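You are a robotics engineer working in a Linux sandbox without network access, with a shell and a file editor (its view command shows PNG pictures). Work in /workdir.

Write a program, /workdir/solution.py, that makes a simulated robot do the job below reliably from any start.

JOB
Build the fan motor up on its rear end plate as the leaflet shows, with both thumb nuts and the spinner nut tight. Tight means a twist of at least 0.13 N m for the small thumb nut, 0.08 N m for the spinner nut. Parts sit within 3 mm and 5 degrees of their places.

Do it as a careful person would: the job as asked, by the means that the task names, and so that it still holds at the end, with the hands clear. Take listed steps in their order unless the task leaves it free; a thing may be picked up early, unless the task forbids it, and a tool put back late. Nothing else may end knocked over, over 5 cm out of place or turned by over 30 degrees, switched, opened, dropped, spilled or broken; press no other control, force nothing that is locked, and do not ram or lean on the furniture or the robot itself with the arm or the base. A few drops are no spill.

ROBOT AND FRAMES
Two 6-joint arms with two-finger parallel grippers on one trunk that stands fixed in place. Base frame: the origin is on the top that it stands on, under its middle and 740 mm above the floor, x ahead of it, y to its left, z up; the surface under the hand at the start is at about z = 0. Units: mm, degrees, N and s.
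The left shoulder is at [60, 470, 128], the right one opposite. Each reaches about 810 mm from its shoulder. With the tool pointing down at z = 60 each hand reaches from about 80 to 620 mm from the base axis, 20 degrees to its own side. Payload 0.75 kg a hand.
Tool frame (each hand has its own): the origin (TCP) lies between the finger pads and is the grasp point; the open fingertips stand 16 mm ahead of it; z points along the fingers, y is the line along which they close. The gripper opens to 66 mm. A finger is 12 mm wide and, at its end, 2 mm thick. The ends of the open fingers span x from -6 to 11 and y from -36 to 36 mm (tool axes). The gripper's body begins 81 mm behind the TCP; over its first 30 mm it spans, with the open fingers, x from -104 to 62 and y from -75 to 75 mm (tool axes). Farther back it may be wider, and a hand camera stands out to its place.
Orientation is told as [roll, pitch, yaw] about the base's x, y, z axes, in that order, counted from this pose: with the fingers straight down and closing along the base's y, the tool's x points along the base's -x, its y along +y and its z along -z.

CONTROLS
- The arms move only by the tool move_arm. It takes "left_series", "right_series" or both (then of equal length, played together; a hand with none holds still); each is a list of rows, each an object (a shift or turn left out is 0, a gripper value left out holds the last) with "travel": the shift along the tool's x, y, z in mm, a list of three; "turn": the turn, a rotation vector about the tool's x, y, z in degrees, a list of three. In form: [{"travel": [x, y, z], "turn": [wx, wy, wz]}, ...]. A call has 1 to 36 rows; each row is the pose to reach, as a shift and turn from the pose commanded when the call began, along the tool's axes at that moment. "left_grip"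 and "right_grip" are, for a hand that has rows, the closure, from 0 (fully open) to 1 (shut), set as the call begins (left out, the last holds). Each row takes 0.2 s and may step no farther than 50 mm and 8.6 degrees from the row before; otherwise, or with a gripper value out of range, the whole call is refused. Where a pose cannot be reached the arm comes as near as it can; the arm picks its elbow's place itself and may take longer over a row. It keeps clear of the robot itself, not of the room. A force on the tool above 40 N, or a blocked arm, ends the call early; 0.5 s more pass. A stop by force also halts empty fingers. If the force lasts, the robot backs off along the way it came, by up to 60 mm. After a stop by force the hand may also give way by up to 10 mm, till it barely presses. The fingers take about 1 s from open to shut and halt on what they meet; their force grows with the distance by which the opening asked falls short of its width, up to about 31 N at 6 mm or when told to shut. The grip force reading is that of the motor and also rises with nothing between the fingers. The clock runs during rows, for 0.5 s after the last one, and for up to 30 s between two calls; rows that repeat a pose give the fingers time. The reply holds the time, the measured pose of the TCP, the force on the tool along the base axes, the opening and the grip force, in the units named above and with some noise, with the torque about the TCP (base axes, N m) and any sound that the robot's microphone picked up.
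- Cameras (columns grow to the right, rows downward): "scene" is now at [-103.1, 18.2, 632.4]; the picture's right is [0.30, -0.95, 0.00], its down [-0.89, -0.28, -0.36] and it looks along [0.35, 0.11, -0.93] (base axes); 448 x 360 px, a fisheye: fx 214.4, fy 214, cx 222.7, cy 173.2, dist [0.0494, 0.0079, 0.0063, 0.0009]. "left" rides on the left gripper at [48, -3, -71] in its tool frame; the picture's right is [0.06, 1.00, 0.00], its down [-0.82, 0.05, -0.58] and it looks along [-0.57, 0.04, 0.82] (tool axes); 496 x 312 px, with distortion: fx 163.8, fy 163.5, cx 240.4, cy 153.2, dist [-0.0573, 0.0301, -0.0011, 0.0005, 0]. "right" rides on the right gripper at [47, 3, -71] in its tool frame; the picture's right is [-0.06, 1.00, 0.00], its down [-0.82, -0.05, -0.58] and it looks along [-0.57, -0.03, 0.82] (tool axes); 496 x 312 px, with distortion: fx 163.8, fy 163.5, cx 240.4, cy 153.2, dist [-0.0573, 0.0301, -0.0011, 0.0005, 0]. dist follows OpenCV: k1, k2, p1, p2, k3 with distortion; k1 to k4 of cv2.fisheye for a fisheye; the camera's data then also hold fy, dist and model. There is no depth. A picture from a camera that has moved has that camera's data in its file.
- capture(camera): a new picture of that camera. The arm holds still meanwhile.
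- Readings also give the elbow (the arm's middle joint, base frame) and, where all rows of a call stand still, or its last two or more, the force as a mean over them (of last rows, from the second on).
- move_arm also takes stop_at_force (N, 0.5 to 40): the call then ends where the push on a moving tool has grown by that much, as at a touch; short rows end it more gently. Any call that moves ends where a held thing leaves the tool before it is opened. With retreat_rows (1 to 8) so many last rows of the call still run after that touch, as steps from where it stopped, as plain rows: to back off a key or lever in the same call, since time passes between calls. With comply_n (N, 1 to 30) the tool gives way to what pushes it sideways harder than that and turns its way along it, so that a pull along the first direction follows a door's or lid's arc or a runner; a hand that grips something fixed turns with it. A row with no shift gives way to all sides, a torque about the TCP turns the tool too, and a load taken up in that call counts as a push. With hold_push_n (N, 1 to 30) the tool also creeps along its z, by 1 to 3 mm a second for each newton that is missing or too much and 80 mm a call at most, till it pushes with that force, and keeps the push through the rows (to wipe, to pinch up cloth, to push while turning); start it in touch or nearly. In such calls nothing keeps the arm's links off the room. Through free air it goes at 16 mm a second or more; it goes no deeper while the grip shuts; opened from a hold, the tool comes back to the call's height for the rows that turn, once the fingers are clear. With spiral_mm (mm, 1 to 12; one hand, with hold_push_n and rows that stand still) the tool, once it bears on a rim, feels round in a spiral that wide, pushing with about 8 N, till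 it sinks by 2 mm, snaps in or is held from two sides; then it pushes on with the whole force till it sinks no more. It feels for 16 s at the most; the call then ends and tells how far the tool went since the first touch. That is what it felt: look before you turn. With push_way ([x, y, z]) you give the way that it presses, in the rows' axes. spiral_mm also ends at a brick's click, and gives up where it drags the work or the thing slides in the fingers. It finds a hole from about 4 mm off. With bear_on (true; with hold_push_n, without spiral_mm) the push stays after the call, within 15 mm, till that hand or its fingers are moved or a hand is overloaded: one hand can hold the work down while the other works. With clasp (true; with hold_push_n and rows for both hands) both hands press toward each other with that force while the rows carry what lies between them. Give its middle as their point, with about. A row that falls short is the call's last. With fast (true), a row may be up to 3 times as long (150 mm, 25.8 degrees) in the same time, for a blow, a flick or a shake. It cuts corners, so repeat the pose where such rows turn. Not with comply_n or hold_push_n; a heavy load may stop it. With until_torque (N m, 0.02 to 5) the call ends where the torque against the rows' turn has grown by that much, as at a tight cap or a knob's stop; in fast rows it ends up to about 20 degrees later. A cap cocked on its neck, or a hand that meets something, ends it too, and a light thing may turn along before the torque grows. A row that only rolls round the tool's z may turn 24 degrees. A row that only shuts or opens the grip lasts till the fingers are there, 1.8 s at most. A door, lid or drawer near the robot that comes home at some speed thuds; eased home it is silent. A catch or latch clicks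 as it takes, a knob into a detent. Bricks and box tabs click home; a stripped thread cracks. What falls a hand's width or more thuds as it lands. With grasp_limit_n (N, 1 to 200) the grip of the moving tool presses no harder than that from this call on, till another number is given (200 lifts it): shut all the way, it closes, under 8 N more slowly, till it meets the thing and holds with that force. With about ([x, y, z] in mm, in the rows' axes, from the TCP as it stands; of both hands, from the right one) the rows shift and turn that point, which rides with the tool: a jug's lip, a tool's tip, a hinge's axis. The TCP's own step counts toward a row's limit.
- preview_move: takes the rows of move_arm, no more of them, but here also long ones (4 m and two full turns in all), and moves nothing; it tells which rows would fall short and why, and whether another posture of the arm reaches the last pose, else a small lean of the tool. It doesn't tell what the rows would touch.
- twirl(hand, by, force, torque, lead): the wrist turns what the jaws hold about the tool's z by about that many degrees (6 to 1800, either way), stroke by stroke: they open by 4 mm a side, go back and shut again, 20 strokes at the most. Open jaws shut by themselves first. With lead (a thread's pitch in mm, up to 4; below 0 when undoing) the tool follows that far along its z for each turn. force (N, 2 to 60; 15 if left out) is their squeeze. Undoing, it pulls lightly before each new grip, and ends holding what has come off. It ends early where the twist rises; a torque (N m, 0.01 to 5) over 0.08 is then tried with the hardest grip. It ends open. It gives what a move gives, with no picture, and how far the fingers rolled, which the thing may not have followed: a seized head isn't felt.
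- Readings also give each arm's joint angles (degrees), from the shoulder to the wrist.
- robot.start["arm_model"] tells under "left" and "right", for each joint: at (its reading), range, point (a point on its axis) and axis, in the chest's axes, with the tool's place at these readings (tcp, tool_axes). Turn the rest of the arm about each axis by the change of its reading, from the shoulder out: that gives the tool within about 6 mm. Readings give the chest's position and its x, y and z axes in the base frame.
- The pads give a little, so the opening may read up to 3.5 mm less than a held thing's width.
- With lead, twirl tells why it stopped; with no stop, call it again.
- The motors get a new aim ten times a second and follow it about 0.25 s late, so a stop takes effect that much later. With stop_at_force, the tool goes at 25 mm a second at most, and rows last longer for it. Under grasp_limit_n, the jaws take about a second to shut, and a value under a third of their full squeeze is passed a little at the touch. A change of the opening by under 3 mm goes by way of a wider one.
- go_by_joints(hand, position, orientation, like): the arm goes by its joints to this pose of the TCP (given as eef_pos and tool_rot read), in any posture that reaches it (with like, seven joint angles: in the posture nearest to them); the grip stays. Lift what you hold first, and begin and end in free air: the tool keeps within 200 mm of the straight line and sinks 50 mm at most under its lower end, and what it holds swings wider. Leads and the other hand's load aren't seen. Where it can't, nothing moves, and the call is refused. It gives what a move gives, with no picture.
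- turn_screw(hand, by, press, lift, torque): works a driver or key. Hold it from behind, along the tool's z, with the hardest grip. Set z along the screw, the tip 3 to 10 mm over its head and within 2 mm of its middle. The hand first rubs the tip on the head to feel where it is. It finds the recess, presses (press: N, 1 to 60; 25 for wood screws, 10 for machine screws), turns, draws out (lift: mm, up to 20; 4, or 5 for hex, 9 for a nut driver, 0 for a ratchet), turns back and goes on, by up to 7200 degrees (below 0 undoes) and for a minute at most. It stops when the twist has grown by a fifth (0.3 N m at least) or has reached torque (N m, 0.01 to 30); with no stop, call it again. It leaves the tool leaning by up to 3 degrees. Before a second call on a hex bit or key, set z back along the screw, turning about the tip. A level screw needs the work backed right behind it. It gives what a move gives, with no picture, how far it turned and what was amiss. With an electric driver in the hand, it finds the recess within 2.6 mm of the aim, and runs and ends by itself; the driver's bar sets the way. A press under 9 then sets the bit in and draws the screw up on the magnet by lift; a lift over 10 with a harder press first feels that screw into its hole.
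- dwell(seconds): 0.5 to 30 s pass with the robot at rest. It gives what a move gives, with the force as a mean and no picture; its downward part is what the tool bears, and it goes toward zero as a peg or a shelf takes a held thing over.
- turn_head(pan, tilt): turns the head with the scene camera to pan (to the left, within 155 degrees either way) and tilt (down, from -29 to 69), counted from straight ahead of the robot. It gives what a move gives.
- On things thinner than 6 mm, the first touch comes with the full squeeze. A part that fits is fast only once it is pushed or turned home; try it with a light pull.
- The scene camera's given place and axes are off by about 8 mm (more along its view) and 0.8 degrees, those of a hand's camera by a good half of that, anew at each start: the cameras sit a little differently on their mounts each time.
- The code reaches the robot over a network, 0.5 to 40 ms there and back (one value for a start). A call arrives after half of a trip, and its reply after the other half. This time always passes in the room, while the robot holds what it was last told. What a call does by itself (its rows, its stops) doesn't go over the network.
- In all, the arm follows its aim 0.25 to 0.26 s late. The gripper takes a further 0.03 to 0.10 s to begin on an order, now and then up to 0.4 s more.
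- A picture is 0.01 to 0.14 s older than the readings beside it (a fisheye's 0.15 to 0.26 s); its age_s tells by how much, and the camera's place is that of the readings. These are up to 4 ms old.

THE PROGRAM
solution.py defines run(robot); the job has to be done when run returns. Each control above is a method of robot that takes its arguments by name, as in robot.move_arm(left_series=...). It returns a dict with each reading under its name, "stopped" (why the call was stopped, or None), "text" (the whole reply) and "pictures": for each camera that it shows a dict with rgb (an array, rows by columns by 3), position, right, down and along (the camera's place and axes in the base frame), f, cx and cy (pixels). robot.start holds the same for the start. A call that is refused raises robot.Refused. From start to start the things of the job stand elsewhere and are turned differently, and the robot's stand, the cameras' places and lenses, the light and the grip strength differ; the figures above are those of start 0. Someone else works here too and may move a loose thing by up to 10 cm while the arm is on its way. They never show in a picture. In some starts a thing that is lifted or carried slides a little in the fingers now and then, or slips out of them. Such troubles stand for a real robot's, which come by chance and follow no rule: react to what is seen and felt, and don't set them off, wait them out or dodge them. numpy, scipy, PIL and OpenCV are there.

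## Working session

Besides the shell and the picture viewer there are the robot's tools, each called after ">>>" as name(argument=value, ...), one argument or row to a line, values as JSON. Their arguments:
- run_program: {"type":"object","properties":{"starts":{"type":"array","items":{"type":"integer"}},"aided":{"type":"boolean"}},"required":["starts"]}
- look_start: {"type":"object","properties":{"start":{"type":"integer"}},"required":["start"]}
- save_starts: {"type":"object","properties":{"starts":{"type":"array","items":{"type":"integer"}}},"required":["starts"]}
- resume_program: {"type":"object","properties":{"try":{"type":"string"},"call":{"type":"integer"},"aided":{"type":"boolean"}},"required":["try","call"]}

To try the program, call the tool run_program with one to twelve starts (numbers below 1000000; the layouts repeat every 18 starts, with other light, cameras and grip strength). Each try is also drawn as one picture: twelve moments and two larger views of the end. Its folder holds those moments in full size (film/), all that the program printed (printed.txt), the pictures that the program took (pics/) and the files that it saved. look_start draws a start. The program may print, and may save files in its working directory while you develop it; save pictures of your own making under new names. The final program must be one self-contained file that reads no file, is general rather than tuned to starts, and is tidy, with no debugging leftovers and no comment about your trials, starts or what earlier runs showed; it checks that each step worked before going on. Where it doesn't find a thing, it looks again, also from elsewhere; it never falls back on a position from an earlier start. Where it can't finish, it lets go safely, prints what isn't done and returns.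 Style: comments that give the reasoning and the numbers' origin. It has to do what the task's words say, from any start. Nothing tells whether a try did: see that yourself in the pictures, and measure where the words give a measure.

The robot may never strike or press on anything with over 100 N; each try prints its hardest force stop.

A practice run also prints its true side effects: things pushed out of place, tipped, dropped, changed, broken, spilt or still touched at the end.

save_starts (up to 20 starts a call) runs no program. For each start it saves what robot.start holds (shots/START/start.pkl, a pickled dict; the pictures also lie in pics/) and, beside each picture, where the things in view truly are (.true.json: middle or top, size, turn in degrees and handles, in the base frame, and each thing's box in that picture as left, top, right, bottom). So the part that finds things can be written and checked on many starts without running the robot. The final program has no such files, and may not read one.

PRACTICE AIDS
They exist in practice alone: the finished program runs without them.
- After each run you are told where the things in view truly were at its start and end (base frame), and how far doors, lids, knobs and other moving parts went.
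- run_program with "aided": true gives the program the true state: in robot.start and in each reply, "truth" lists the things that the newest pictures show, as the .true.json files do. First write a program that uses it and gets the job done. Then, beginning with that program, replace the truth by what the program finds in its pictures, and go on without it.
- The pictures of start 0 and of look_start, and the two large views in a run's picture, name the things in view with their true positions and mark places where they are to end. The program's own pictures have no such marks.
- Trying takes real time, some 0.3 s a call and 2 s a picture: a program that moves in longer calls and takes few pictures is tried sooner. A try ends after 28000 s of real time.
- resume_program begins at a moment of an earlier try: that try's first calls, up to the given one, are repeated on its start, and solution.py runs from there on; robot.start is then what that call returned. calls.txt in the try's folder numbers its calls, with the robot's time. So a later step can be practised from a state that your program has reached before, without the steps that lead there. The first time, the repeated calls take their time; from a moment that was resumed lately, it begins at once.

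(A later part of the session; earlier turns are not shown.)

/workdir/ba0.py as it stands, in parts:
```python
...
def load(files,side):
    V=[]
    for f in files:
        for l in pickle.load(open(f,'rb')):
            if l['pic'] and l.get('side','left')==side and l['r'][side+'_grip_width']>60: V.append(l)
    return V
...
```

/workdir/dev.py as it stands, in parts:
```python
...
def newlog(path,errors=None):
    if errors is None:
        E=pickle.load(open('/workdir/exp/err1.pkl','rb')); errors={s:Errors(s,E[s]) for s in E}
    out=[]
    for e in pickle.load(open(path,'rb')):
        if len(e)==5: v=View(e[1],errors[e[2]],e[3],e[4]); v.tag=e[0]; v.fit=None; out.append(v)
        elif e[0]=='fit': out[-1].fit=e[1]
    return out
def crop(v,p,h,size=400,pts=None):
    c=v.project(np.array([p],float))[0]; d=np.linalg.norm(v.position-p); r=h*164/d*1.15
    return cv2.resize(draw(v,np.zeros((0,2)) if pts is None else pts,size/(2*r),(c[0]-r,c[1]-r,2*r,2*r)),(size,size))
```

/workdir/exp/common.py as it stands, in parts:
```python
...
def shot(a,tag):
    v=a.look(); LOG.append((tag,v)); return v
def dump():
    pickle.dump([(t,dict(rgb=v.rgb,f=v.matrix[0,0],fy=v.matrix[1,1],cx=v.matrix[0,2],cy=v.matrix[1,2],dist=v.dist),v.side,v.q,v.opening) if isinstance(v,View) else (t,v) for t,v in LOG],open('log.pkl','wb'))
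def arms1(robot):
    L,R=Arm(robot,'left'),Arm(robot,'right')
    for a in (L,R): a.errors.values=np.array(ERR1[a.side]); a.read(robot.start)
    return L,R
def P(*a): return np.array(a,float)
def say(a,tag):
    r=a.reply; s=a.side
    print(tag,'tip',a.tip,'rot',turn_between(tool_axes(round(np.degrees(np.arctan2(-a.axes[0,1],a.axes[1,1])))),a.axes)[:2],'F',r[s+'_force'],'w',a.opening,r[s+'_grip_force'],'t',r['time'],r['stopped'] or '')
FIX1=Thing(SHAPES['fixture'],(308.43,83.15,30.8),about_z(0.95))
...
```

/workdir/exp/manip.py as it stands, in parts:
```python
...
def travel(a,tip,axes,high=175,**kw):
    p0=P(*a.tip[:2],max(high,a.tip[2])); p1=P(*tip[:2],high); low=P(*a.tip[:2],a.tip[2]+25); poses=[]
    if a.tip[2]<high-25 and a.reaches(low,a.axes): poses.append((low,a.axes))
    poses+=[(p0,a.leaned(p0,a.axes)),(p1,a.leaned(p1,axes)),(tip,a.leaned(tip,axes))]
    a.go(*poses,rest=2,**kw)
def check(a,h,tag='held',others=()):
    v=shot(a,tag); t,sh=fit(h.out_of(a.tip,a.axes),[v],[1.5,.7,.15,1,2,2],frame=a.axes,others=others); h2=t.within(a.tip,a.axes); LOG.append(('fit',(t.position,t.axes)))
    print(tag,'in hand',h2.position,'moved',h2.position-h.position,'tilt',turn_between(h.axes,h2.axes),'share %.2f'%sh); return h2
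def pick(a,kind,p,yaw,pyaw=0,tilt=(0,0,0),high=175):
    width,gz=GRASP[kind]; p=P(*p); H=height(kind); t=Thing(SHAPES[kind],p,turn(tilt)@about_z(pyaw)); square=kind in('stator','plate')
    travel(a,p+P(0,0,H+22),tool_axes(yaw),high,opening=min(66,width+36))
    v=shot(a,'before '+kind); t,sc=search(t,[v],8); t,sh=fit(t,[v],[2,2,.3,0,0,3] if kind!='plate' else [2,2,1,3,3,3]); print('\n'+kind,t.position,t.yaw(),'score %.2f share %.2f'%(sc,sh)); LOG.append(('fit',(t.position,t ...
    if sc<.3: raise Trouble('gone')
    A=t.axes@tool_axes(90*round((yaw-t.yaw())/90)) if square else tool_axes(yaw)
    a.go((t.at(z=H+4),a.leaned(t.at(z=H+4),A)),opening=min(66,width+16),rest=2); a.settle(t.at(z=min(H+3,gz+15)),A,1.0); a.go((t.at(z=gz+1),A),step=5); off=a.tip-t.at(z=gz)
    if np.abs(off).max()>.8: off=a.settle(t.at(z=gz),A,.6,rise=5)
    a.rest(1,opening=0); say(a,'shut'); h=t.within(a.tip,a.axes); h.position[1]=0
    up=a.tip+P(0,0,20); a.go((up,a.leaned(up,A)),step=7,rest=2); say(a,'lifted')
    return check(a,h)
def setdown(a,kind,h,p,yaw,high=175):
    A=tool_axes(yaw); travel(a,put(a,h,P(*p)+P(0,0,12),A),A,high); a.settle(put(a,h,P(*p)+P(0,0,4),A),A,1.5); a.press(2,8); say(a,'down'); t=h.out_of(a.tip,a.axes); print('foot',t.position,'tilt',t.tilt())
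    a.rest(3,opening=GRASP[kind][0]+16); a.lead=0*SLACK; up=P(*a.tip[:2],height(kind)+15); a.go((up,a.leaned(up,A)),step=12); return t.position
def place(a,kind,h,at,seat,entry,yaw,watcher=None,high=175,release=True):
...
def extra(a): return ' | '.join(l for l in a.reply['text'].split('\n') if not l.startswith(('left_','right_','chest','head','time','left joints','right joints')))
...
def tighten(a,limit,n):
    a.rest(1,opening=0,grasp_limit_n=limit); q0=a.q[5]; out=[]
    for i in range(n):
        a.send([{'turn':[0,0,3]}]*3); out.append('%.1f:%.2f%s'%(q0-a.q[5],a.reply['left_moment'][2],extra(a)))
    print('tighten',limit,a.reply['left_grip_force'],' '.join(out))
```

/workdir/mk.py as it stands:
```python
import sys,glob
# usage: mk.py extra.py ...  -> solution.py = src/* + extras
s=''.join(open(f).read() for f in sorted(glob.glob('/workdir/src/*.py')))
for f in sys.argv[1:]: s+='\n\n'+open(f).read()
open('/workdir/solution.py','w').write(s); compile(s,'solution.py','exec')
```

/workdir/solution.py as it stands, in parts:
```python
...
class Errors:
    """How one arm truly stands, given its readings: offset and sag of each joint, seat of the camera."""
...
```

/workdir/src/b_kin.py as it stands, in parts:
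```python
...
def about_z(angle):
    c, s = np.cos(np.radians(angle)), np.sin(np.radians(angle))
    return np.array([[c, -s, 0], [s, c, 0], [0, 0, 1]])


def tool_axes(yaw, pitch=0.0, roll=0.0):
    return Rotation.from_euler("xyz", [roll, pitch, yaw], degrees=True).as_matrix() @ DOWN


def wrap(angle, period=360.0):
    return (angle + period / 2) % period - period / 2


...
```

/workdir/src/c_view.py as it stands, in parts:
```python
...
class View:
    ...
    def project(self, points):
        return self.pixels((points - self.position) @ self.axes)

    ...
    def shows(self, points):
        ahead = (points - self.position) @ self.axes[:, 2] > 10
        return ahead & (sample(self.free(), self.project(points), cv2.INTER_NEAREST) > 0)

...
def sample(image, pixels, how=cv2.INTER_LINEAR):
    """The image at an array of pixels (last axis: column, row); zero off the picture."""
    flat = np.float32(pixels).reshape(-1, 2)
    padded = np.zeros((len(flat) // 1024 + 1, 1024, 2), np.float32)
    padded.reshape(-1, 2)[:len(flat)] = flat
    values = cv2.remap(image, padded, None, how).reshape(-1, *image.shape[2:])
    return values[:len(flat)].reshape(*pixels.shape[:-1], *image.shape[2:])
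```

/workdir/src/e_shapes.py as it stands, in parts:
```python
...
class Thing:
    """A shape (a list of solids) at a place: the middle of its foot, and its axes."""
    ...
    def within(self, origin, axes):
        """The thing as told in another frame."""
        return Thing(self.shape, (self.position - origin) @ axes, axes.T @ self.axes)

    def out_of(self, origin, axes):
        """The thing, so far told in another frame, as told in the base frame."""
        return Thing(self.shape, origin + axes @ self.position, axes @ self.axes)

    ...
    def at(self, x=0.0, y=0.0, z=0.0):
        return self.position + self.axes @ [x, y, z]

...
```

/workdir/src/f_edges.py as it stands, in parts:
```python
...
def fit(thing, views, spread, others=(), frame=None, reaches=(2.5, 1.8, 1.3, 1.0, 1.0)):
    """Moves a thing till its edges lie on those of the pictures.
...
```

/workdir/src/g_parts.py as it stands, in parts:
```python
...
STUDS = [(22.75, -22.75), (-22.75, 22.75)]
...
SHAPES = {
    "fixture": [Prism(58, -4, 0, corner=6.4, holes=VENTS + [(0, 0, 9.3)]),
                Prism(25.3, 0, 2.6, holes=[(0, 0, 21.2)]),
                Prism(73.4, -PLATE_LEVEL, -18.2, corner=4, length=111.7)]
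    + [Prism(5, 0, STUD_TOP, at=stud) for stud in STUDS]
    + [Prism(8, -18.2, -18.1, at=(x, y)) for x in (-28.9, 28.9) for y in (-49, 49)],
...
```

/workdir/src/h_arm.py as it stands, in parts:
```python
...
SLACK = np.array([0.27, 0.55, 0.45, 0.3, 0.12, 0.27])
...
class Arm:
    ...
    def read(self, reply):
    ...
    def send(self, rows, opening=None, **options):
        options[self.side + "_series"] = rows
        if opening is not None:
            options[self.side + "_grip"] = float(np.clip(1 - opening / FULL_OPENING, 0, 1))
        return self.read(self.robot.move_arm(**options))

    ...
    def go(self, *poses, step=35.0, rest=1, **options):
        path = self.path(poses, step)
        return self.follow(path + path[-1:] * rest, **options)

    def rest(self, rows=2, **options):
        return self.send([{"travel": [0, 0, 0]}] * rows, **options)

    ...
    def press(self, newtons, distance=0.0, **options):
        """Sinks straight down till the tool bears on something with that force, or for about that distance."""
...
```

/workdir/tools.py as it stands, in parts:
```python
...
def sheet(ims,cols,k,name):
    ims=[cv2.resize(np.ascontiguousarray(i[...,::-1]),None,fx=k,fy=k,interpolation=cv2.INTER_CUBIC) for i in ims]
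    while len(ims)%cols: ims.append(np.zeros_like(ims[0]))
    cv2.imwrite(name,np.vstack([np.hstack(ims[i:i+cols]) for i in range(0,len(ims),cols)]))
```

```bash
cd /workdir; awk '/^plate/,/^impeller/' runs/015_start1/printed.txt | grep -v -e '^lifted' -e '^over' -e '^$' -e '^seated' | cut -c1-520 | head -90; python -c "
from dev import *
V=newlog('runs/015_start1/log.pkl'); F=Thing(SHAPES['fixture'],(308.43,83.15,30.8),about_z(0.95))
S=[v for v in V if v.tag.startswith('side')]; print([v.tag[5:9] for v in S])
idx=[5,7,10,11,12,15,18,20,21,22,-7,-5,-4,-3,-1]
ims=[crop(S[i],F.at(z=75),60,320)[::-1,::-1] for i in idx]
sheet(ims,5,1,'v/a.png')
"
```

```text
plate [243.04 118.85   3.27] 98.49737032809317 score 0.78 share 0.79
shut tip [242.26 119.46   5.23] rot [-0.01 -6.72] F [0.7, 0.3, 3.5] w 57.1 30.9 t 427.2 
held in hand [-0.44  0.34  2.2 ] moved [0.   0.34 0.16] tilt [-0.31 -0.78  0.1 ] share 0.56
foot [ 0.04 -0.02  3.03]
press tip [308.09  83.18  95.7 ] rot [0.91 0.1 ] F [1.2, 0.1, 1.7] w 57.1 30.6 t 442.0 
foot-goal [ 0.01 -0.37 13.69]
press tip [307.98  83.    83.17] rot [0.92 0.2 ] F [1.7, 0.2, 2.6] w 57.1 30.9 t 443.9 
foot-goal [-0.11 -0.55  1.16]
washer [445.63 280.88  17.7 ] 0.0002633876154506886 score 0.64 share 0.67
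shut tip [445.45 281.07  16.7 ] rot [-0.14 -0.04] F [-0.3, 0.7, 4.0] w 14.0 31.3 t 464.8 
held in hand [-0.43  0.47 -0.97] moved [-0.19  0.47  0.02] tilt [ 0.12 -1.13  0.01] share 0.71
foot [-0.26 -0.54  3.79]
press tip [331.21  60.28  91.99] rot [ 0.09 -0.32] F [0.4, 1.2, 0.7] w 14.0 31.0 t 476.6 
foot-goal [ 0.29 -0.48  6.17]
press tip [331.44  59.62  87.34] rot [-0.13 -0.38] F [0.8, -0.6, 8.2] w 14.0 30.9 t 478.1 
foot-goal [ 0.52 -1.13  1.52]
press tip [331.32  59.84  87.46] rot [-0.05 -0.31] F [-0.4, 2.5, 3.3] w 14.0 31.2 t 479.3 
foot-goal [ 0.4  -0.92  1.64]
washer [413.59 297.12  17.71] 0.0001955866657084383 score 0.60 share 0.66
shut tip [412.64 296.37  15.05] rot [-0.12  0.32] F [-1.7, 0.2, 2.2] w 14.0 31.3 t 495.3 
held in hand [-0.39  0.5  -2.66] moved [0.1  0.5  0.01] tilt [ 0.07 -1.33  0.01] share 0.63
foot [0.19 0.11 4.38]
press tip [284.68 105.59  89.98] rot [ 0.24 -0.17] F [0.4, -0.2, 3.0] w 14.1 30.7 t 510.8 
foot-goal [-0.01  0.14  5.84]
press tip [284.81 105.18  87.45] rot [ 0.16 -0.24] F [0.9, 0.6, 11.5] w 14.1 31.2 t 512.1 
foot-goal [ 0.12 -0.27  3.31]
press tip [284.69 105.4   87.57] rot [ 0.24 -0.17] F [1.0, 1.1, 1.6] w 14.1 31.4 t 513.4 
foot-goal [ 0.   -0.05  3.43]
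spiral tip [285.23 106.01  87.44] rot [-1.36  0.27] F [-0.9, -4.3, 7.3] w 14.1 30.6 t 530.8 
foot-goal [0.56 0.64 3.29]
nut [235.09  24.85   0.79] -0.0006822898183840379 score 0.69 share 0.69
shut tip [237.11  26.63   4.06] rot [ 0.14 -0.06] F [2.5, 2.2, 1.7] w 15.8 30.6 t 553.7 
held in hand [0.13 0.15 3.28] moved [-0.05  0.15  0.02] tilt [-0.27  1.06  0.02] share 0.55
foot [ 0.27 -0.38  4.85]
nut on tip [331.75  59.61  99.44] rot [ 0.16 -0.1 ] F [0.5, 0.3, 7.6] w 15.8 30.8 t 565.9 
0 w 14.5 off [ -0.73   2.33 -10.35] [3.2, -3.5, 5.3] t 571.8 
8 w 16.5 off [-0.34  0.86 -2.39] [-1.0, 2.6, 0.1] t 628.6 
16 w 16.5 off [ 0.06 -0.08 -1.44] [2.0, -4.5, 2.3] t 677.5 
24 w 16.4 off [ 0.42 -2.33 -2.2 ] [-1.1, -0.4, -0.2] t 734.4 
32 w 15.6 off [ 0.12 -0.63  0.84] [2.0, -5.1, 1.1] t 784.7 
40 w 16.1 off [ 0.01  0.08 -1.54] [2.0, -6.8, 0.5] t 835.8 
48 w 16.3 off [-0.06  0.3   1.29] [-0.2, -1.1, 0.1] t 886.0 
56 w 16.5 off [-0.01  0.07 -0.33] [1.6, -4.7, -0.6] t 937.3 
0:68 m0.15 1:67 m0.06 2:67 m0.07 3:67 m0.09 4:67 m0.09 5:67 m0.09 6:68 m0.05 7:67 m0.06 8:67 m0.07 9:68 m0.07 10:67 m0.09 11:68 m0.08 12:67 m0.11 13:67 m0.10 14:68 m0.09 15:67 m0.09 16:67 m0.05 17:68 m0.10 18:67 m0.10 19:68 m0.05 20:67 m0.10 21:67 m0.09 22:67 m0.13 23:67 m0.04 24:67 m0.08 25:67 m0.08 26:68 m0.07 27:67 m0.08 28:67 m0.08 29:67 m0.10 30:67 m0.10 31:67 m0.04 32:67 m0.07 33:68 m0.07 34:67 m0.06 35:67 m0.12 36:67 m0.11 37:67 m0.12 38:67 m0.11 39:67 m0.11 40:67 m0.11 41:67 m0.09 42:67 m0.08 43:68 m0.12 44
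tighten 200 30.8 2.6:0.13 5.5:0.15 8.5:0.15 12.0:0.14 14.7:0.12 17.6:0.12 20.8:0.16 23.5:0.15 26.7:0.15 29.3:0.16 32.6:0.15 35.8:0.18 38.9:0.20 41.3:0.21 44.6:0.24 47.3:0.23 50.3:0.26 53.5:0.22 56.3:0.26 59.8:0.24
nut [ 219.25 -115.52    0.97] 0.00036805386062028773 score 0.53 share 0.65
shut tip [ 218.19 -116.01    5.35] rot [-0.13  0.07] F [0.9, 1.3, 3.9] w 15.9 31.0 t 1008.8 
held in hand [-0.55  0.38  4.4 ] moved [0.51 0.38 0.03] tilt [ 0.42  2.55 -0.07] share 0.49
down tip [175.82  -4.76   5.38] rot [0.36 0.23] F [0.5, 0.5, 5.2] w 15.9 30.9 t 1020.5 
foot [175.74  -4.06   0.99] tilt 2.2874089376759175
nut [175.78  -4.01   0.77] -0.0007930586629167213 score 0.70 share 0.68
shut tip [176.03  -4.34   7.78] rot [0.18 0.1 ] F [1.3, 0.4, 2.7] w 15.7 31.2 t 1051.4 
held in hand [-1.31  0.46  7.06] moved [-1.7   0.46  0.04] tilt [-0.64 -5.57 -0.2 ] share 0.50
foot [-1.86 -0.77  3.16]
nut on tip [282.29 105.08 105.91] rot [-0.25  0.08] F [-0.2, 0.6, 10.0] w 15.7 30.9 t 1067.6 
0 w 5.7 off [-0.5   0.61 -5.51] [-2.3, 1.2, 4.0] t 1074.4 
8 w 5.7 off [-1.38  4.85 -2.45] [1.6, -1.3, 1.5] t 1132.5 
15 w 5.7 off [-2.02  5.92 -2.16] [1.5, -2.1, 0.1] t 1186.5 stopped in row 4 (left hand): the held thing left the tool; the commanded pose is now the measured one
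0:67 m0.15 1:67 m0.12 2:67 m0.15 3:67 m0.15 4:67 m0.17 5:67 m0.15 6:67 m0.09 7:68 m0.10 8:67 m0.08 9:67 m0.16 10:67 m0.14 11:67 m0.15 12:67 m0.15 13:67 m0.14 14:67 m0.08 15:66 m-0.10
tighten 15 16.1 2.3:0.15 5.1:0.16 8.2:0.11 11.1:0.16 14.2:0.12 17.5:0.14 20.5:0.09 23.3:0.13 26.4:0.12 29.5:0.11 32.4:0.10 35.3:0.17 38.6:0.11 41.5:0.14 44.6:0.15 47.3:0.13 50.5:0.08 53.6:0.11 56.4:0.12 59.2:0.13
collar [ 183.38 -144.88    0.92] 0.00010876260111890636 score 0.65 share 0.82
shut tip [ 183.23 -144.73    2.7 ] rot [-0.06  0.03] F [0.7, 1.5, 5.8] w 16.9 30.9 t 1238.6 
held in hand [-0.34  0.19  1.85] moved [-0.18  0.19  0.06] tilt [-0.14 -1.61 -0.01] share 0.75
down tip [175.12  -5.81   2.88] rot [0.14 0.23] F [0.5, 0.4, 5.2] w 16.9 30.7 t 1250.3 
foot [175.11  -5.42   1.03] tilt 1.699417645551568
collar [174.84  -6.25   1.05] -1.3802052258352872e-05 score 0.70 share 0.85
shut tip [174.77  -6.33   2.58] rot [-0.19 -0.1 ] F [0.6, -2.0, 4.6] w 16.9 31.3 t 1271.5 
held in hand [0.12 0.51 1.58] moved [0.11 0.51 0.05] tilt [ 0.11 -1.19  0.01] share 0.81
foot [ 0.38 -0.    5.19]
press tip [307.82  82.01 121.47] rot [-0.37 -0.09] F [1.0, -0.1, 2.1] w 16.9 31.4 t 1287.8 
foot-goal [-0.33 -0.7   6.09]
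press tip [308.2   81.7  112.91] rot [-0.45 -0.31] F [1.1, 0.2, 6.8] w 16.9 30.9 t 1289.3 
foot-goal [ 0.05 -1.02 -2.47]
impeller [393.69 -86.41   0.9 ] -5.301669960934239e-05 score 0.54 share 0.64
['slee', 'slee', 'slee', 'slee', 'plat', 'plat', 'wash', 'wash', 'wash', 'wash', 'nut', 'stro', 'stro', 'stro', 'stro', 'stro', 'stro', 'stro', 'stro', 'nut', 'stro', 'stro', 'coll', 'coll', 'impe', 'impe', 'spin', 'spin', 'spin', 'spin', 'spin']
```

View /workdir/v/a.png

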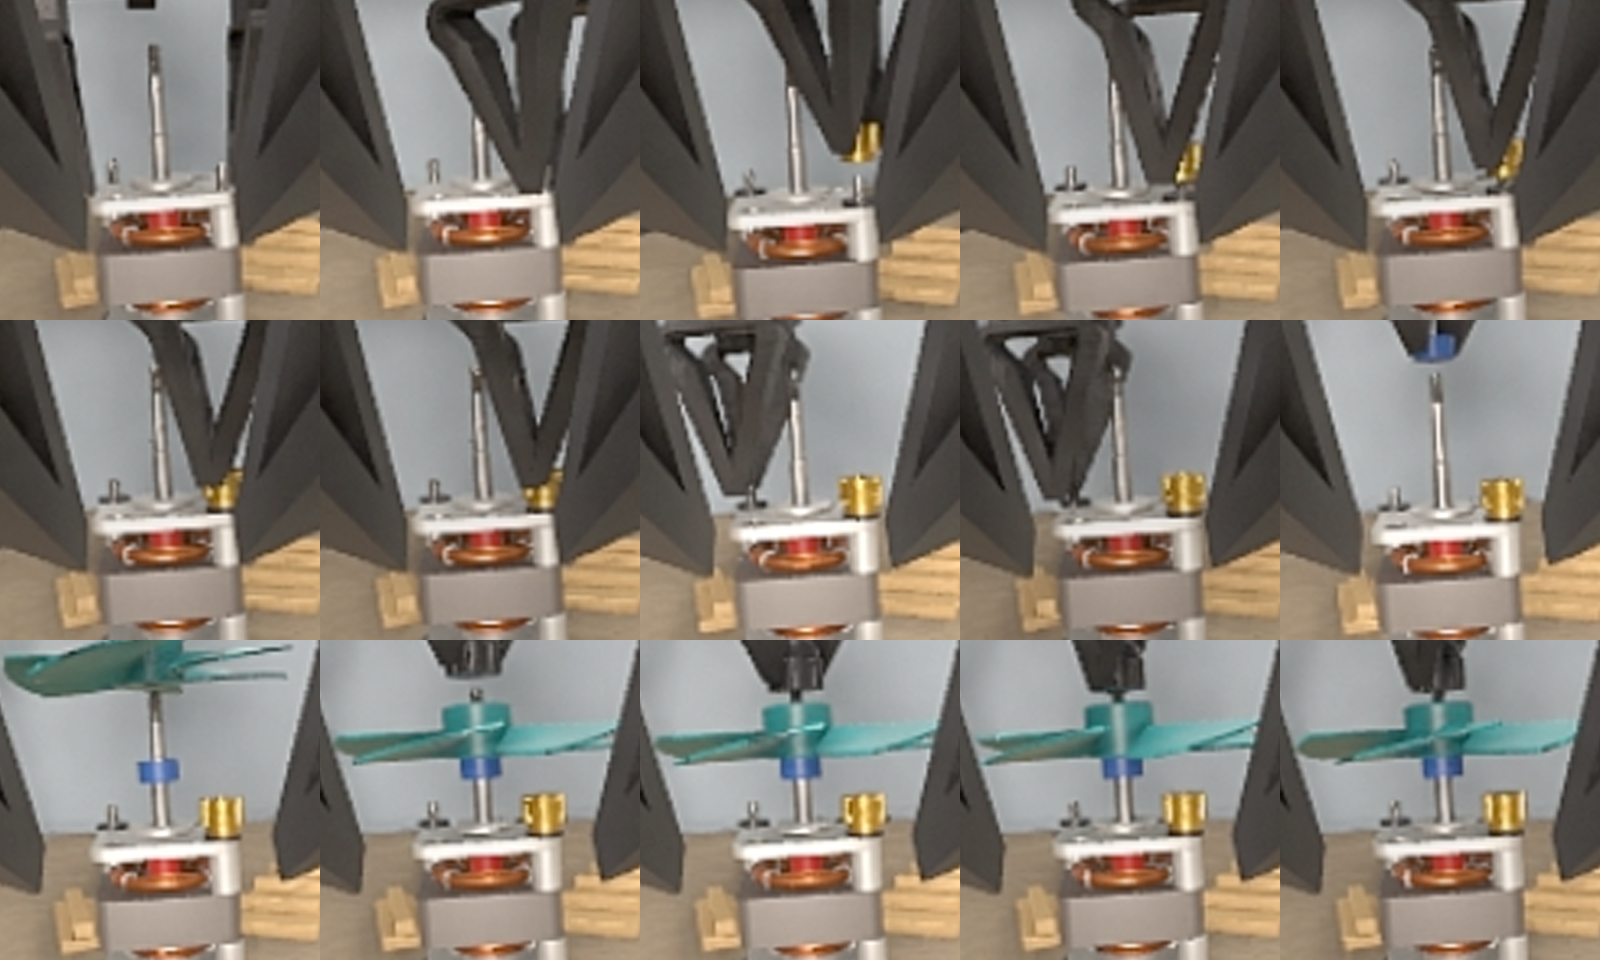

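```bash
cd /workdir
for r in 011 012 013 014 015; do ls -l --time-style=full-iso runs/${r}_start1/solution.py runs/${r}_start1/printed.txt | awk '{printf "%s %s ", $9, substr($7,1,8)}'; echo; done; ls -l --time-style=full-iso exp/t.py solution.py | awk '{print $7,$9}'; grep -c capture runs/015_start1/calls.txt
python - <<'E'
from dev import *
E=pickle.load(open('exp/err1.pkl','rb')); errors={s:Errors(s,E[s]) for s in E}
V=newlog('runs/015_start1/log.pkl')
W=[v for v in V if v.tag in('before washer','before spacer','spin','end','before impeller')]
print([v.tag for v in W])
sheet([W[i].rgb for i in (1,3,-4,-3,-2,-1)],3,1.07,'v/a.png')
E
```

```text
runs/011_start1/printed.txt 00:14:55 runs/011_start1/solution.py 00:08:16 
runs/012_start1/printed.txt 00:31:08 runs/012_start1/solution.py 00:18:38 
runs/013_start1/printed.txt 00:33:57 runs/013_start1/solution.py 00:32:48 
runs/014_start1/printed.txt 00:39:00 runs/014_start1/solution.py 00:34:45 
runs/015_start1/printed.txt 01:25:35 runs/015_start1/solution.py 00:40:44 
00:40:21.874579533 exp/t.py
00:40:21.947663018 solution.py
134
['before spacer', 'before washer', 'before washer', 'before impeller', 'before impeller', 'spin', 'spin', 'spin', 'end']
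```

View /workdir/v/a.png

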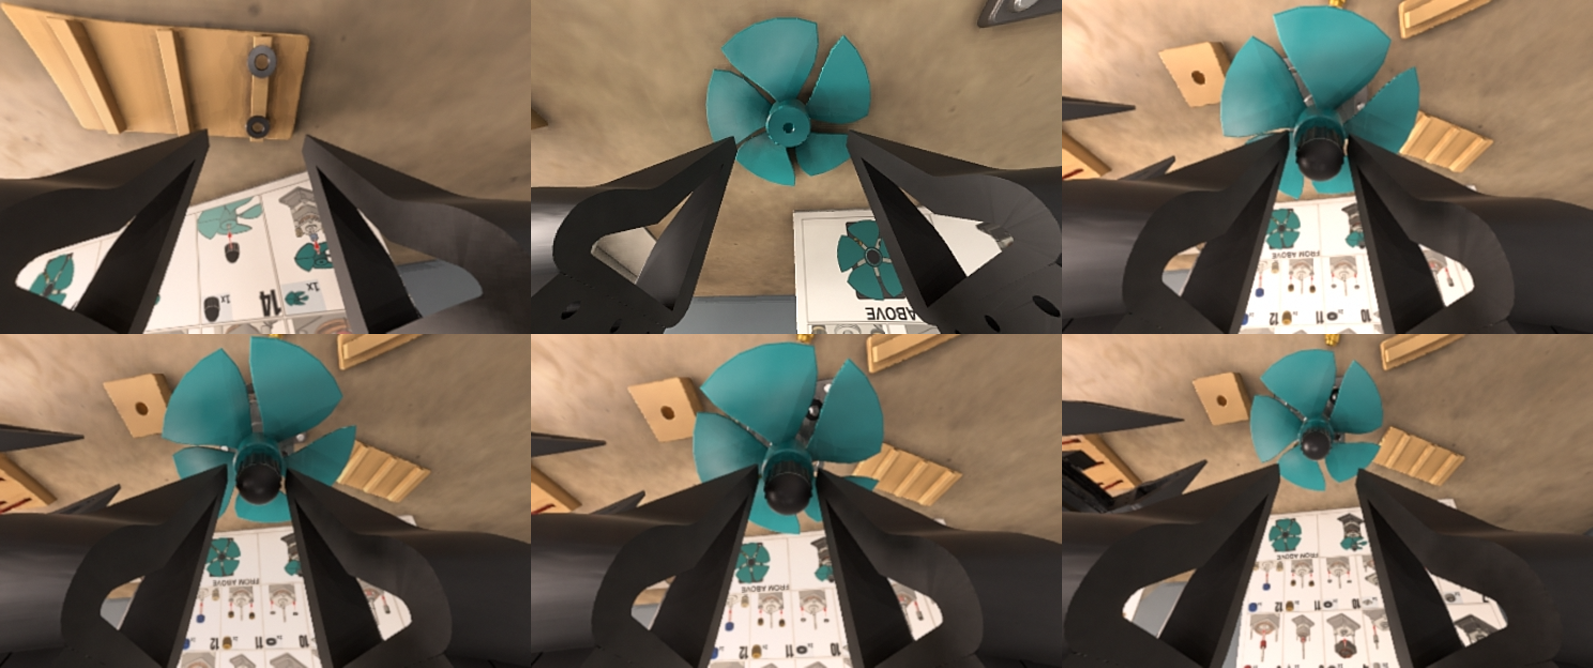

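```bash
cd /workdir
python - <<'E'
s=open('exp/manip.py').read()
s=s.replace("[1.5,.7,.15,1,2,2]","[.6,.5,.15,.5,.7,2]")
s=s.replace("    a.go((t.at(z=H+4)","    t0=t\n    if kind in('nut','spinner'): t=Thing(t.shape,t.position+A@[2.2,0,0],t.axes)\n    a.go((t.at(z=H+4)").replace("h=t.within(a.tip,a.axes); h.position[1]=0","h=t0.within(a.tip,a.axes); h.position[1]=0.45 if a.side=='left' else 0")
open('exp/manip.py','w').write(s)
E
cat > exp/t.py <<'E'
def gap(v,centre,z):
    an=np.radians(np.arange(0,360,2.)); pts=np.c_[centre[0]+50*np.cos(an),centre[1]+50*np.sin(an),0*an+z]; ok=v.shows(pts)
    c=sample(v.rgb,v.project(pts)).astype(float); teal=(c[:,1]>c[:,0]*1.15)*1.
    return np.degrees(np.angle((np.exp(5j*an)*(teal[ok].mean()-teal))[ok].sum()))/5
def run(robot):
    L,R=arms1(robot); S=STUDS; C=(0,0)
    def ferry(kind,p,to,yaw=0):
        travel(L,P(300,300,175),tool_axes(0)); R.go((P(300,-150,175),tool_axes(60)))
        p=setdown(R,kind,pick(R,kind,p,yaw),to,60); travel(R,P(250,-200,175),tool_axes(60)); return p
    try:
        place(L,'bearing',pick(L,'bearing',(253.5,193,17.5),12),C,0,3,-45)
        place(L,'rotor',pick(L,'rotor',(169.2,173.8,1),0),C,-8.5,8,-45,high=205)
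        place(L,'collar',pick(L,'collar',ferry('collar',(183.6,-144.7,1),(150,50,1)),-45),C,80,118.5,-45)
        place(L,'impeller',pick(L,'impeller',ferry('impeller',(393.3,-86.5,1),(150,55,1)),-45),C,89,118.5,-45)
        h,A=place(L,'spinner',pick(L,'spinner',(112.6,-4.6,1),-90),C,112,118.5,90,release=False); L.press(3,10); say(L,'spinner on'); print(h.out_of(L.tip,L.axes).position-FIX1.position)
        g=gap(shot(L,'gap'),FIX1.position,130); g=-80+wrap(g+80,72); print('gap',g)
        out=about_z(g)[:,0]; AR=about_z(g+180)@tool_axes(0,-62); tip=FIX1.at(z=95)+48*out
        R.go((P(330,-200,200),tool_axes(g+180)),(tip-70*AR[:,2],AR),opening=0,rest=2); shot(R,'side block'); print(R.q)
        R.go((tip,AR),step=10,rest=2); say(R,'block'); shot(R,'side block'); shot(L,'blocked')
        for n in range(14):
            q0=L.q[5]; L.send([{'turn':[0,0,24*i]} for i in range(1,13)]+[{'turn':[0,0,288]}],until_torque=.12,**({'hold_push_n':3} if n==0 else {})); d=q0-L.q[5]; st=L.reply['stopped']
            v=shot(L,'stroke'); t,sh=fit(Thing(SHAPES['spinner'],FIX1.at(z=114)),[v],[.3,.3,3,0,0,0])
            print(n,'%.0f'%d,'m',L.reply['left_moment'][2],'tip',L.tip-FIX1.position,'z %.2f'%(t.position[2]-30.8),'RF',R.read(L.reply)['right_force'],'t',L.reply['time'],extra(L))
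            if st: break
            L.send([{'turn':[0,0,0]}]*3+[{'turn':[0,0,-d*i/12]} for i in range(1,13)],opening=32); L.rest(1,opening=0,grasp_limit_n=20)
        L.send([{'turn':[0,0,0]}]*3+[{'turn':[0,0,-min(d,150)*i/8]} for i in range(1,9)],opening=32); tighten(L,200,40); shot(L,'tight')
        L.rest(3,opening=40); L.lead=0*SLACK; L.go((L.tip+P(0,0,50),L.axes),step=15); shot(L,'end'); R.read(L.reply); R.go((tip-70*AR[:,2],AR),opening=None,step=15); R.rest(4,opening=66); shot(R,'side end')
    finally: dump()
E
python mk.py exp/common.py exp/manip.py exp/t.py
```

```text
(no output)
```

>>> run_program(
  starts=[1],
)

```text
start 1: the program ran to its end; ended at 333 s after 205 calls; force stops 0; side effects: none; picture: runs/016_start1/film.png
truly, at the start (base frame, mm): motor bearing middle [256.0, 190.0, 21.0], turned -78.0 degrees; motor bearing middle [246.0, 243.0, 21.0], turned -78.0 degrees; stud sleeve middle [293.0, -113.0, 8.0], turned 32.0 degrees; stud sleeve middle [303.0, 238.0, 8.0], turned -110.0 degrees; stud sleeve middle [171.0, -12.0, 8.0], turned 135.0 degrees; stud sleeve middle [403.0, 63.0, 8.0], turned -2.0 degrees; wound stator middle [233.0, 408.0, 18.0], turned 82.0 degrees; motor rotor middle [172.0, 173.0, 64.0], turned -126.0 degrees; shaft spacer middle [460.0, 46.0, 7.0], turned 66.0 degrees; front end plate middle [244.0, 116.0, 9.0], turned -172.0 degrees; fibre washer middle [449.0, 275.0, 18.0], turned -118.0 degrees; fibre washer middle [418.0, 292.0, 18.0], turned -118.0 degrees; drive collar middle [182.0, -146.0, 5.0], turned 83.0 degrees; fan impeller middle [392.0, -91.0, 11.0], turned 106.0 degrees; small thumb nut middle [236.0, 23.0, 7.0], turned 53.0 degrees; small thumb nut middle [218.0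, -117.0, 7.0], turned -163.0 degrees
truly, at the end (base frame, mm): motor bearing middle [310.0, 80.0, 34.0], turned -141.0 degrees; motor bearing middle [245.0, 243.0, 21.0], turned -78.0 degrees; stud sleeve middle [293.0, -113.0, 8.0], turned 32.0 degrees; stud sleeve middle [303.0, 238.0, 8.0], turned -110.0 degrees; stud sleeve middle [171.0, -12.0, 8.0], turned 135.0 degrees; stud sleeve middle [403.0, 63.0, 8.0], turned -2.0 degrees; wound stator middle [233.0, 408.0, 18.0], turned 82.0 degrees; motor rotor middle [310.0, 80.0, 85.0], turned 72.0 degrees; shaft spacer middle [460.0, 46.0, 7.0], turned 66.0 degrees; front end plate middle [160.0, 92.0, 5.0], turned -172.0 degrees; fibre washer middle [449.0, 275.0, 18.0], turned -118.0 degrees; fibre washer middle [418.0, 292.0, 18.0], turned -118.0 degrees; drive collar middle [310.0, 80.0, 114.0], turned 110.0 degrees; fan impeller middle [310.0, 81.0, 130.0], turned 165.0 degrees; small thumb nut middle [236.0, 23.0, 7.0], turned 53.0 degrees; small thumb nut middle [218.0, -117.0, 7.0], turned -163.0 degrees
3, -4.6, 1.0] w 28.6 30.9 t 200.0 
foot [148.53  53.75   6.39] tilt 2.215685312721677

impeller [148.55  52.88   6.46] 0.0021475573611550755 score 0.62 share 0.49
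shut tip [147.83  53.1   23.88] rot [0.01 0.11] F [1.7, -2.4, 5.2] w 28.7 31.7 t 215.3 
lifted tip [147.81  53.85  43.38] rot [0.07 0.04] F [0.5, -1.4, -4.0] w 28.7 31.0 t 216.9 
held in hand [-0.35  0.63 17.41] moved [ 0.35  0.18 -0.  ] tilt [ 0.13  0.3  -0.03] share 0.35
over in hand [-0.31  1.16 17.42] moved [0.04 0.52 0.  ] tilt [-0.35 -0.38 -0.01] share 0.36
foot [0.63 0.31 2.66]
press tip [307.49  81.22 154.94] rot [-0.75 -0.43] F [2.0, -5.2, 3.6] w 28.7 30.7 t 229.1 
foot-goal [-0.12 -1.95 17.73]
press tip [307.32  81.2  153.92] rot [-0.83 -0.49] F [3.8, -4.7, 4.4] w 28.7 30.9 t 231.2 
foot-goal [-0.27 -2.   16.71]
spiral tip [305.61  78.87 136.97] rot [-1.82 -0.57] F [-0.3, -2.1, 4.1] w 28.7 30.7 t 236.1 stopped in row 2 (left hand): it sank and bears again, or is held from two sides; the commanded pose is now the measured one
foot-goal [-1.95 -4.63 -0.23]
seated in hand [-0.52  1.41 17.42] moved [-0.17  0.77  0.01] tilt [-0.14  0.07  0.01] share 0.48

spinner [111.01  -6.83   1.2 ] 0.0003627401460013981 score 0.66 share 0.75
shut tip [109.95  -3.95   4.26] rot [0.04 0.17] F [0.1, 2.5, 2.2] w 22.6 30.7 t 253.9 
lifted tip [112.24  -4.27  22.11] rot [-0.02 -0.42] F [0.2, 0.2, -2.3] w 22.6 31.4 t 255.4 
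held in hand [-2.92  0.54  3.07] moved [-0.04  0.09  0.01] tilt [-0.03 -0.16  0.  ] share 0.60
over in hand [-2.88  0.44  3.11] moved [ 0.04 -0.1   0.04] tilt [ 0.04 -0.37  0.02] share 0.49
foot [-0.36 -0.18  5.03]
spinner on tip [309.01  78.14 151.69] rot [-0.47  0.14] F [2.0, -3.0, 10.5] w 22.8 31.1 t 266.9 
[  0.14  -2.15 117.76]
gap -76.24535952517049
[  39.65   18.26   98.6    70.61   58.11 -106.96]
block tip [319.73  36.41 124.08] rot [59.93 15.03] F [-4.2, -7.5, 0.7] w 0.4 21.7 t 273.6 
0 144 m -0.06 tip [  2.55   5.55 120.68] z 112.22 RF [-0.8, 0.4, 0.5] t 276.6 stopped in row 8 (left hand): the torque grew by the amount asked; the commanded pose is now the measured one
tighten 200 31.0 2.6:0.06 5.3:0.07 8.4:0.03 11.3:0.07 14.6:0.07 17.5:0.06 20.7:0.04 23.5:0.07 26.8:0.08 29.7:0.11 32.4:0.04 35.5:0.10 38.4:0.06 41.6:0.12 44.3:0.06 47.7:0.06 50.6:0.07 53.3:0.06 56.3:0.08 59.4:0.05 62.3:0.07 65.6:0.07 68.5:0.12 71.4:0.13 74.4:0.09 77.7:0.09 80.3:0.05 83.3:0.11 86.6:0.07 89.4:0.09 92.3:0.08 95.7:0.06 98.2:0.04 101.6:0.06 104.5:0.08 107.7:0.10 110.3:0.07 113.6:0.08 116.4:0.10 119.6:0.07
```

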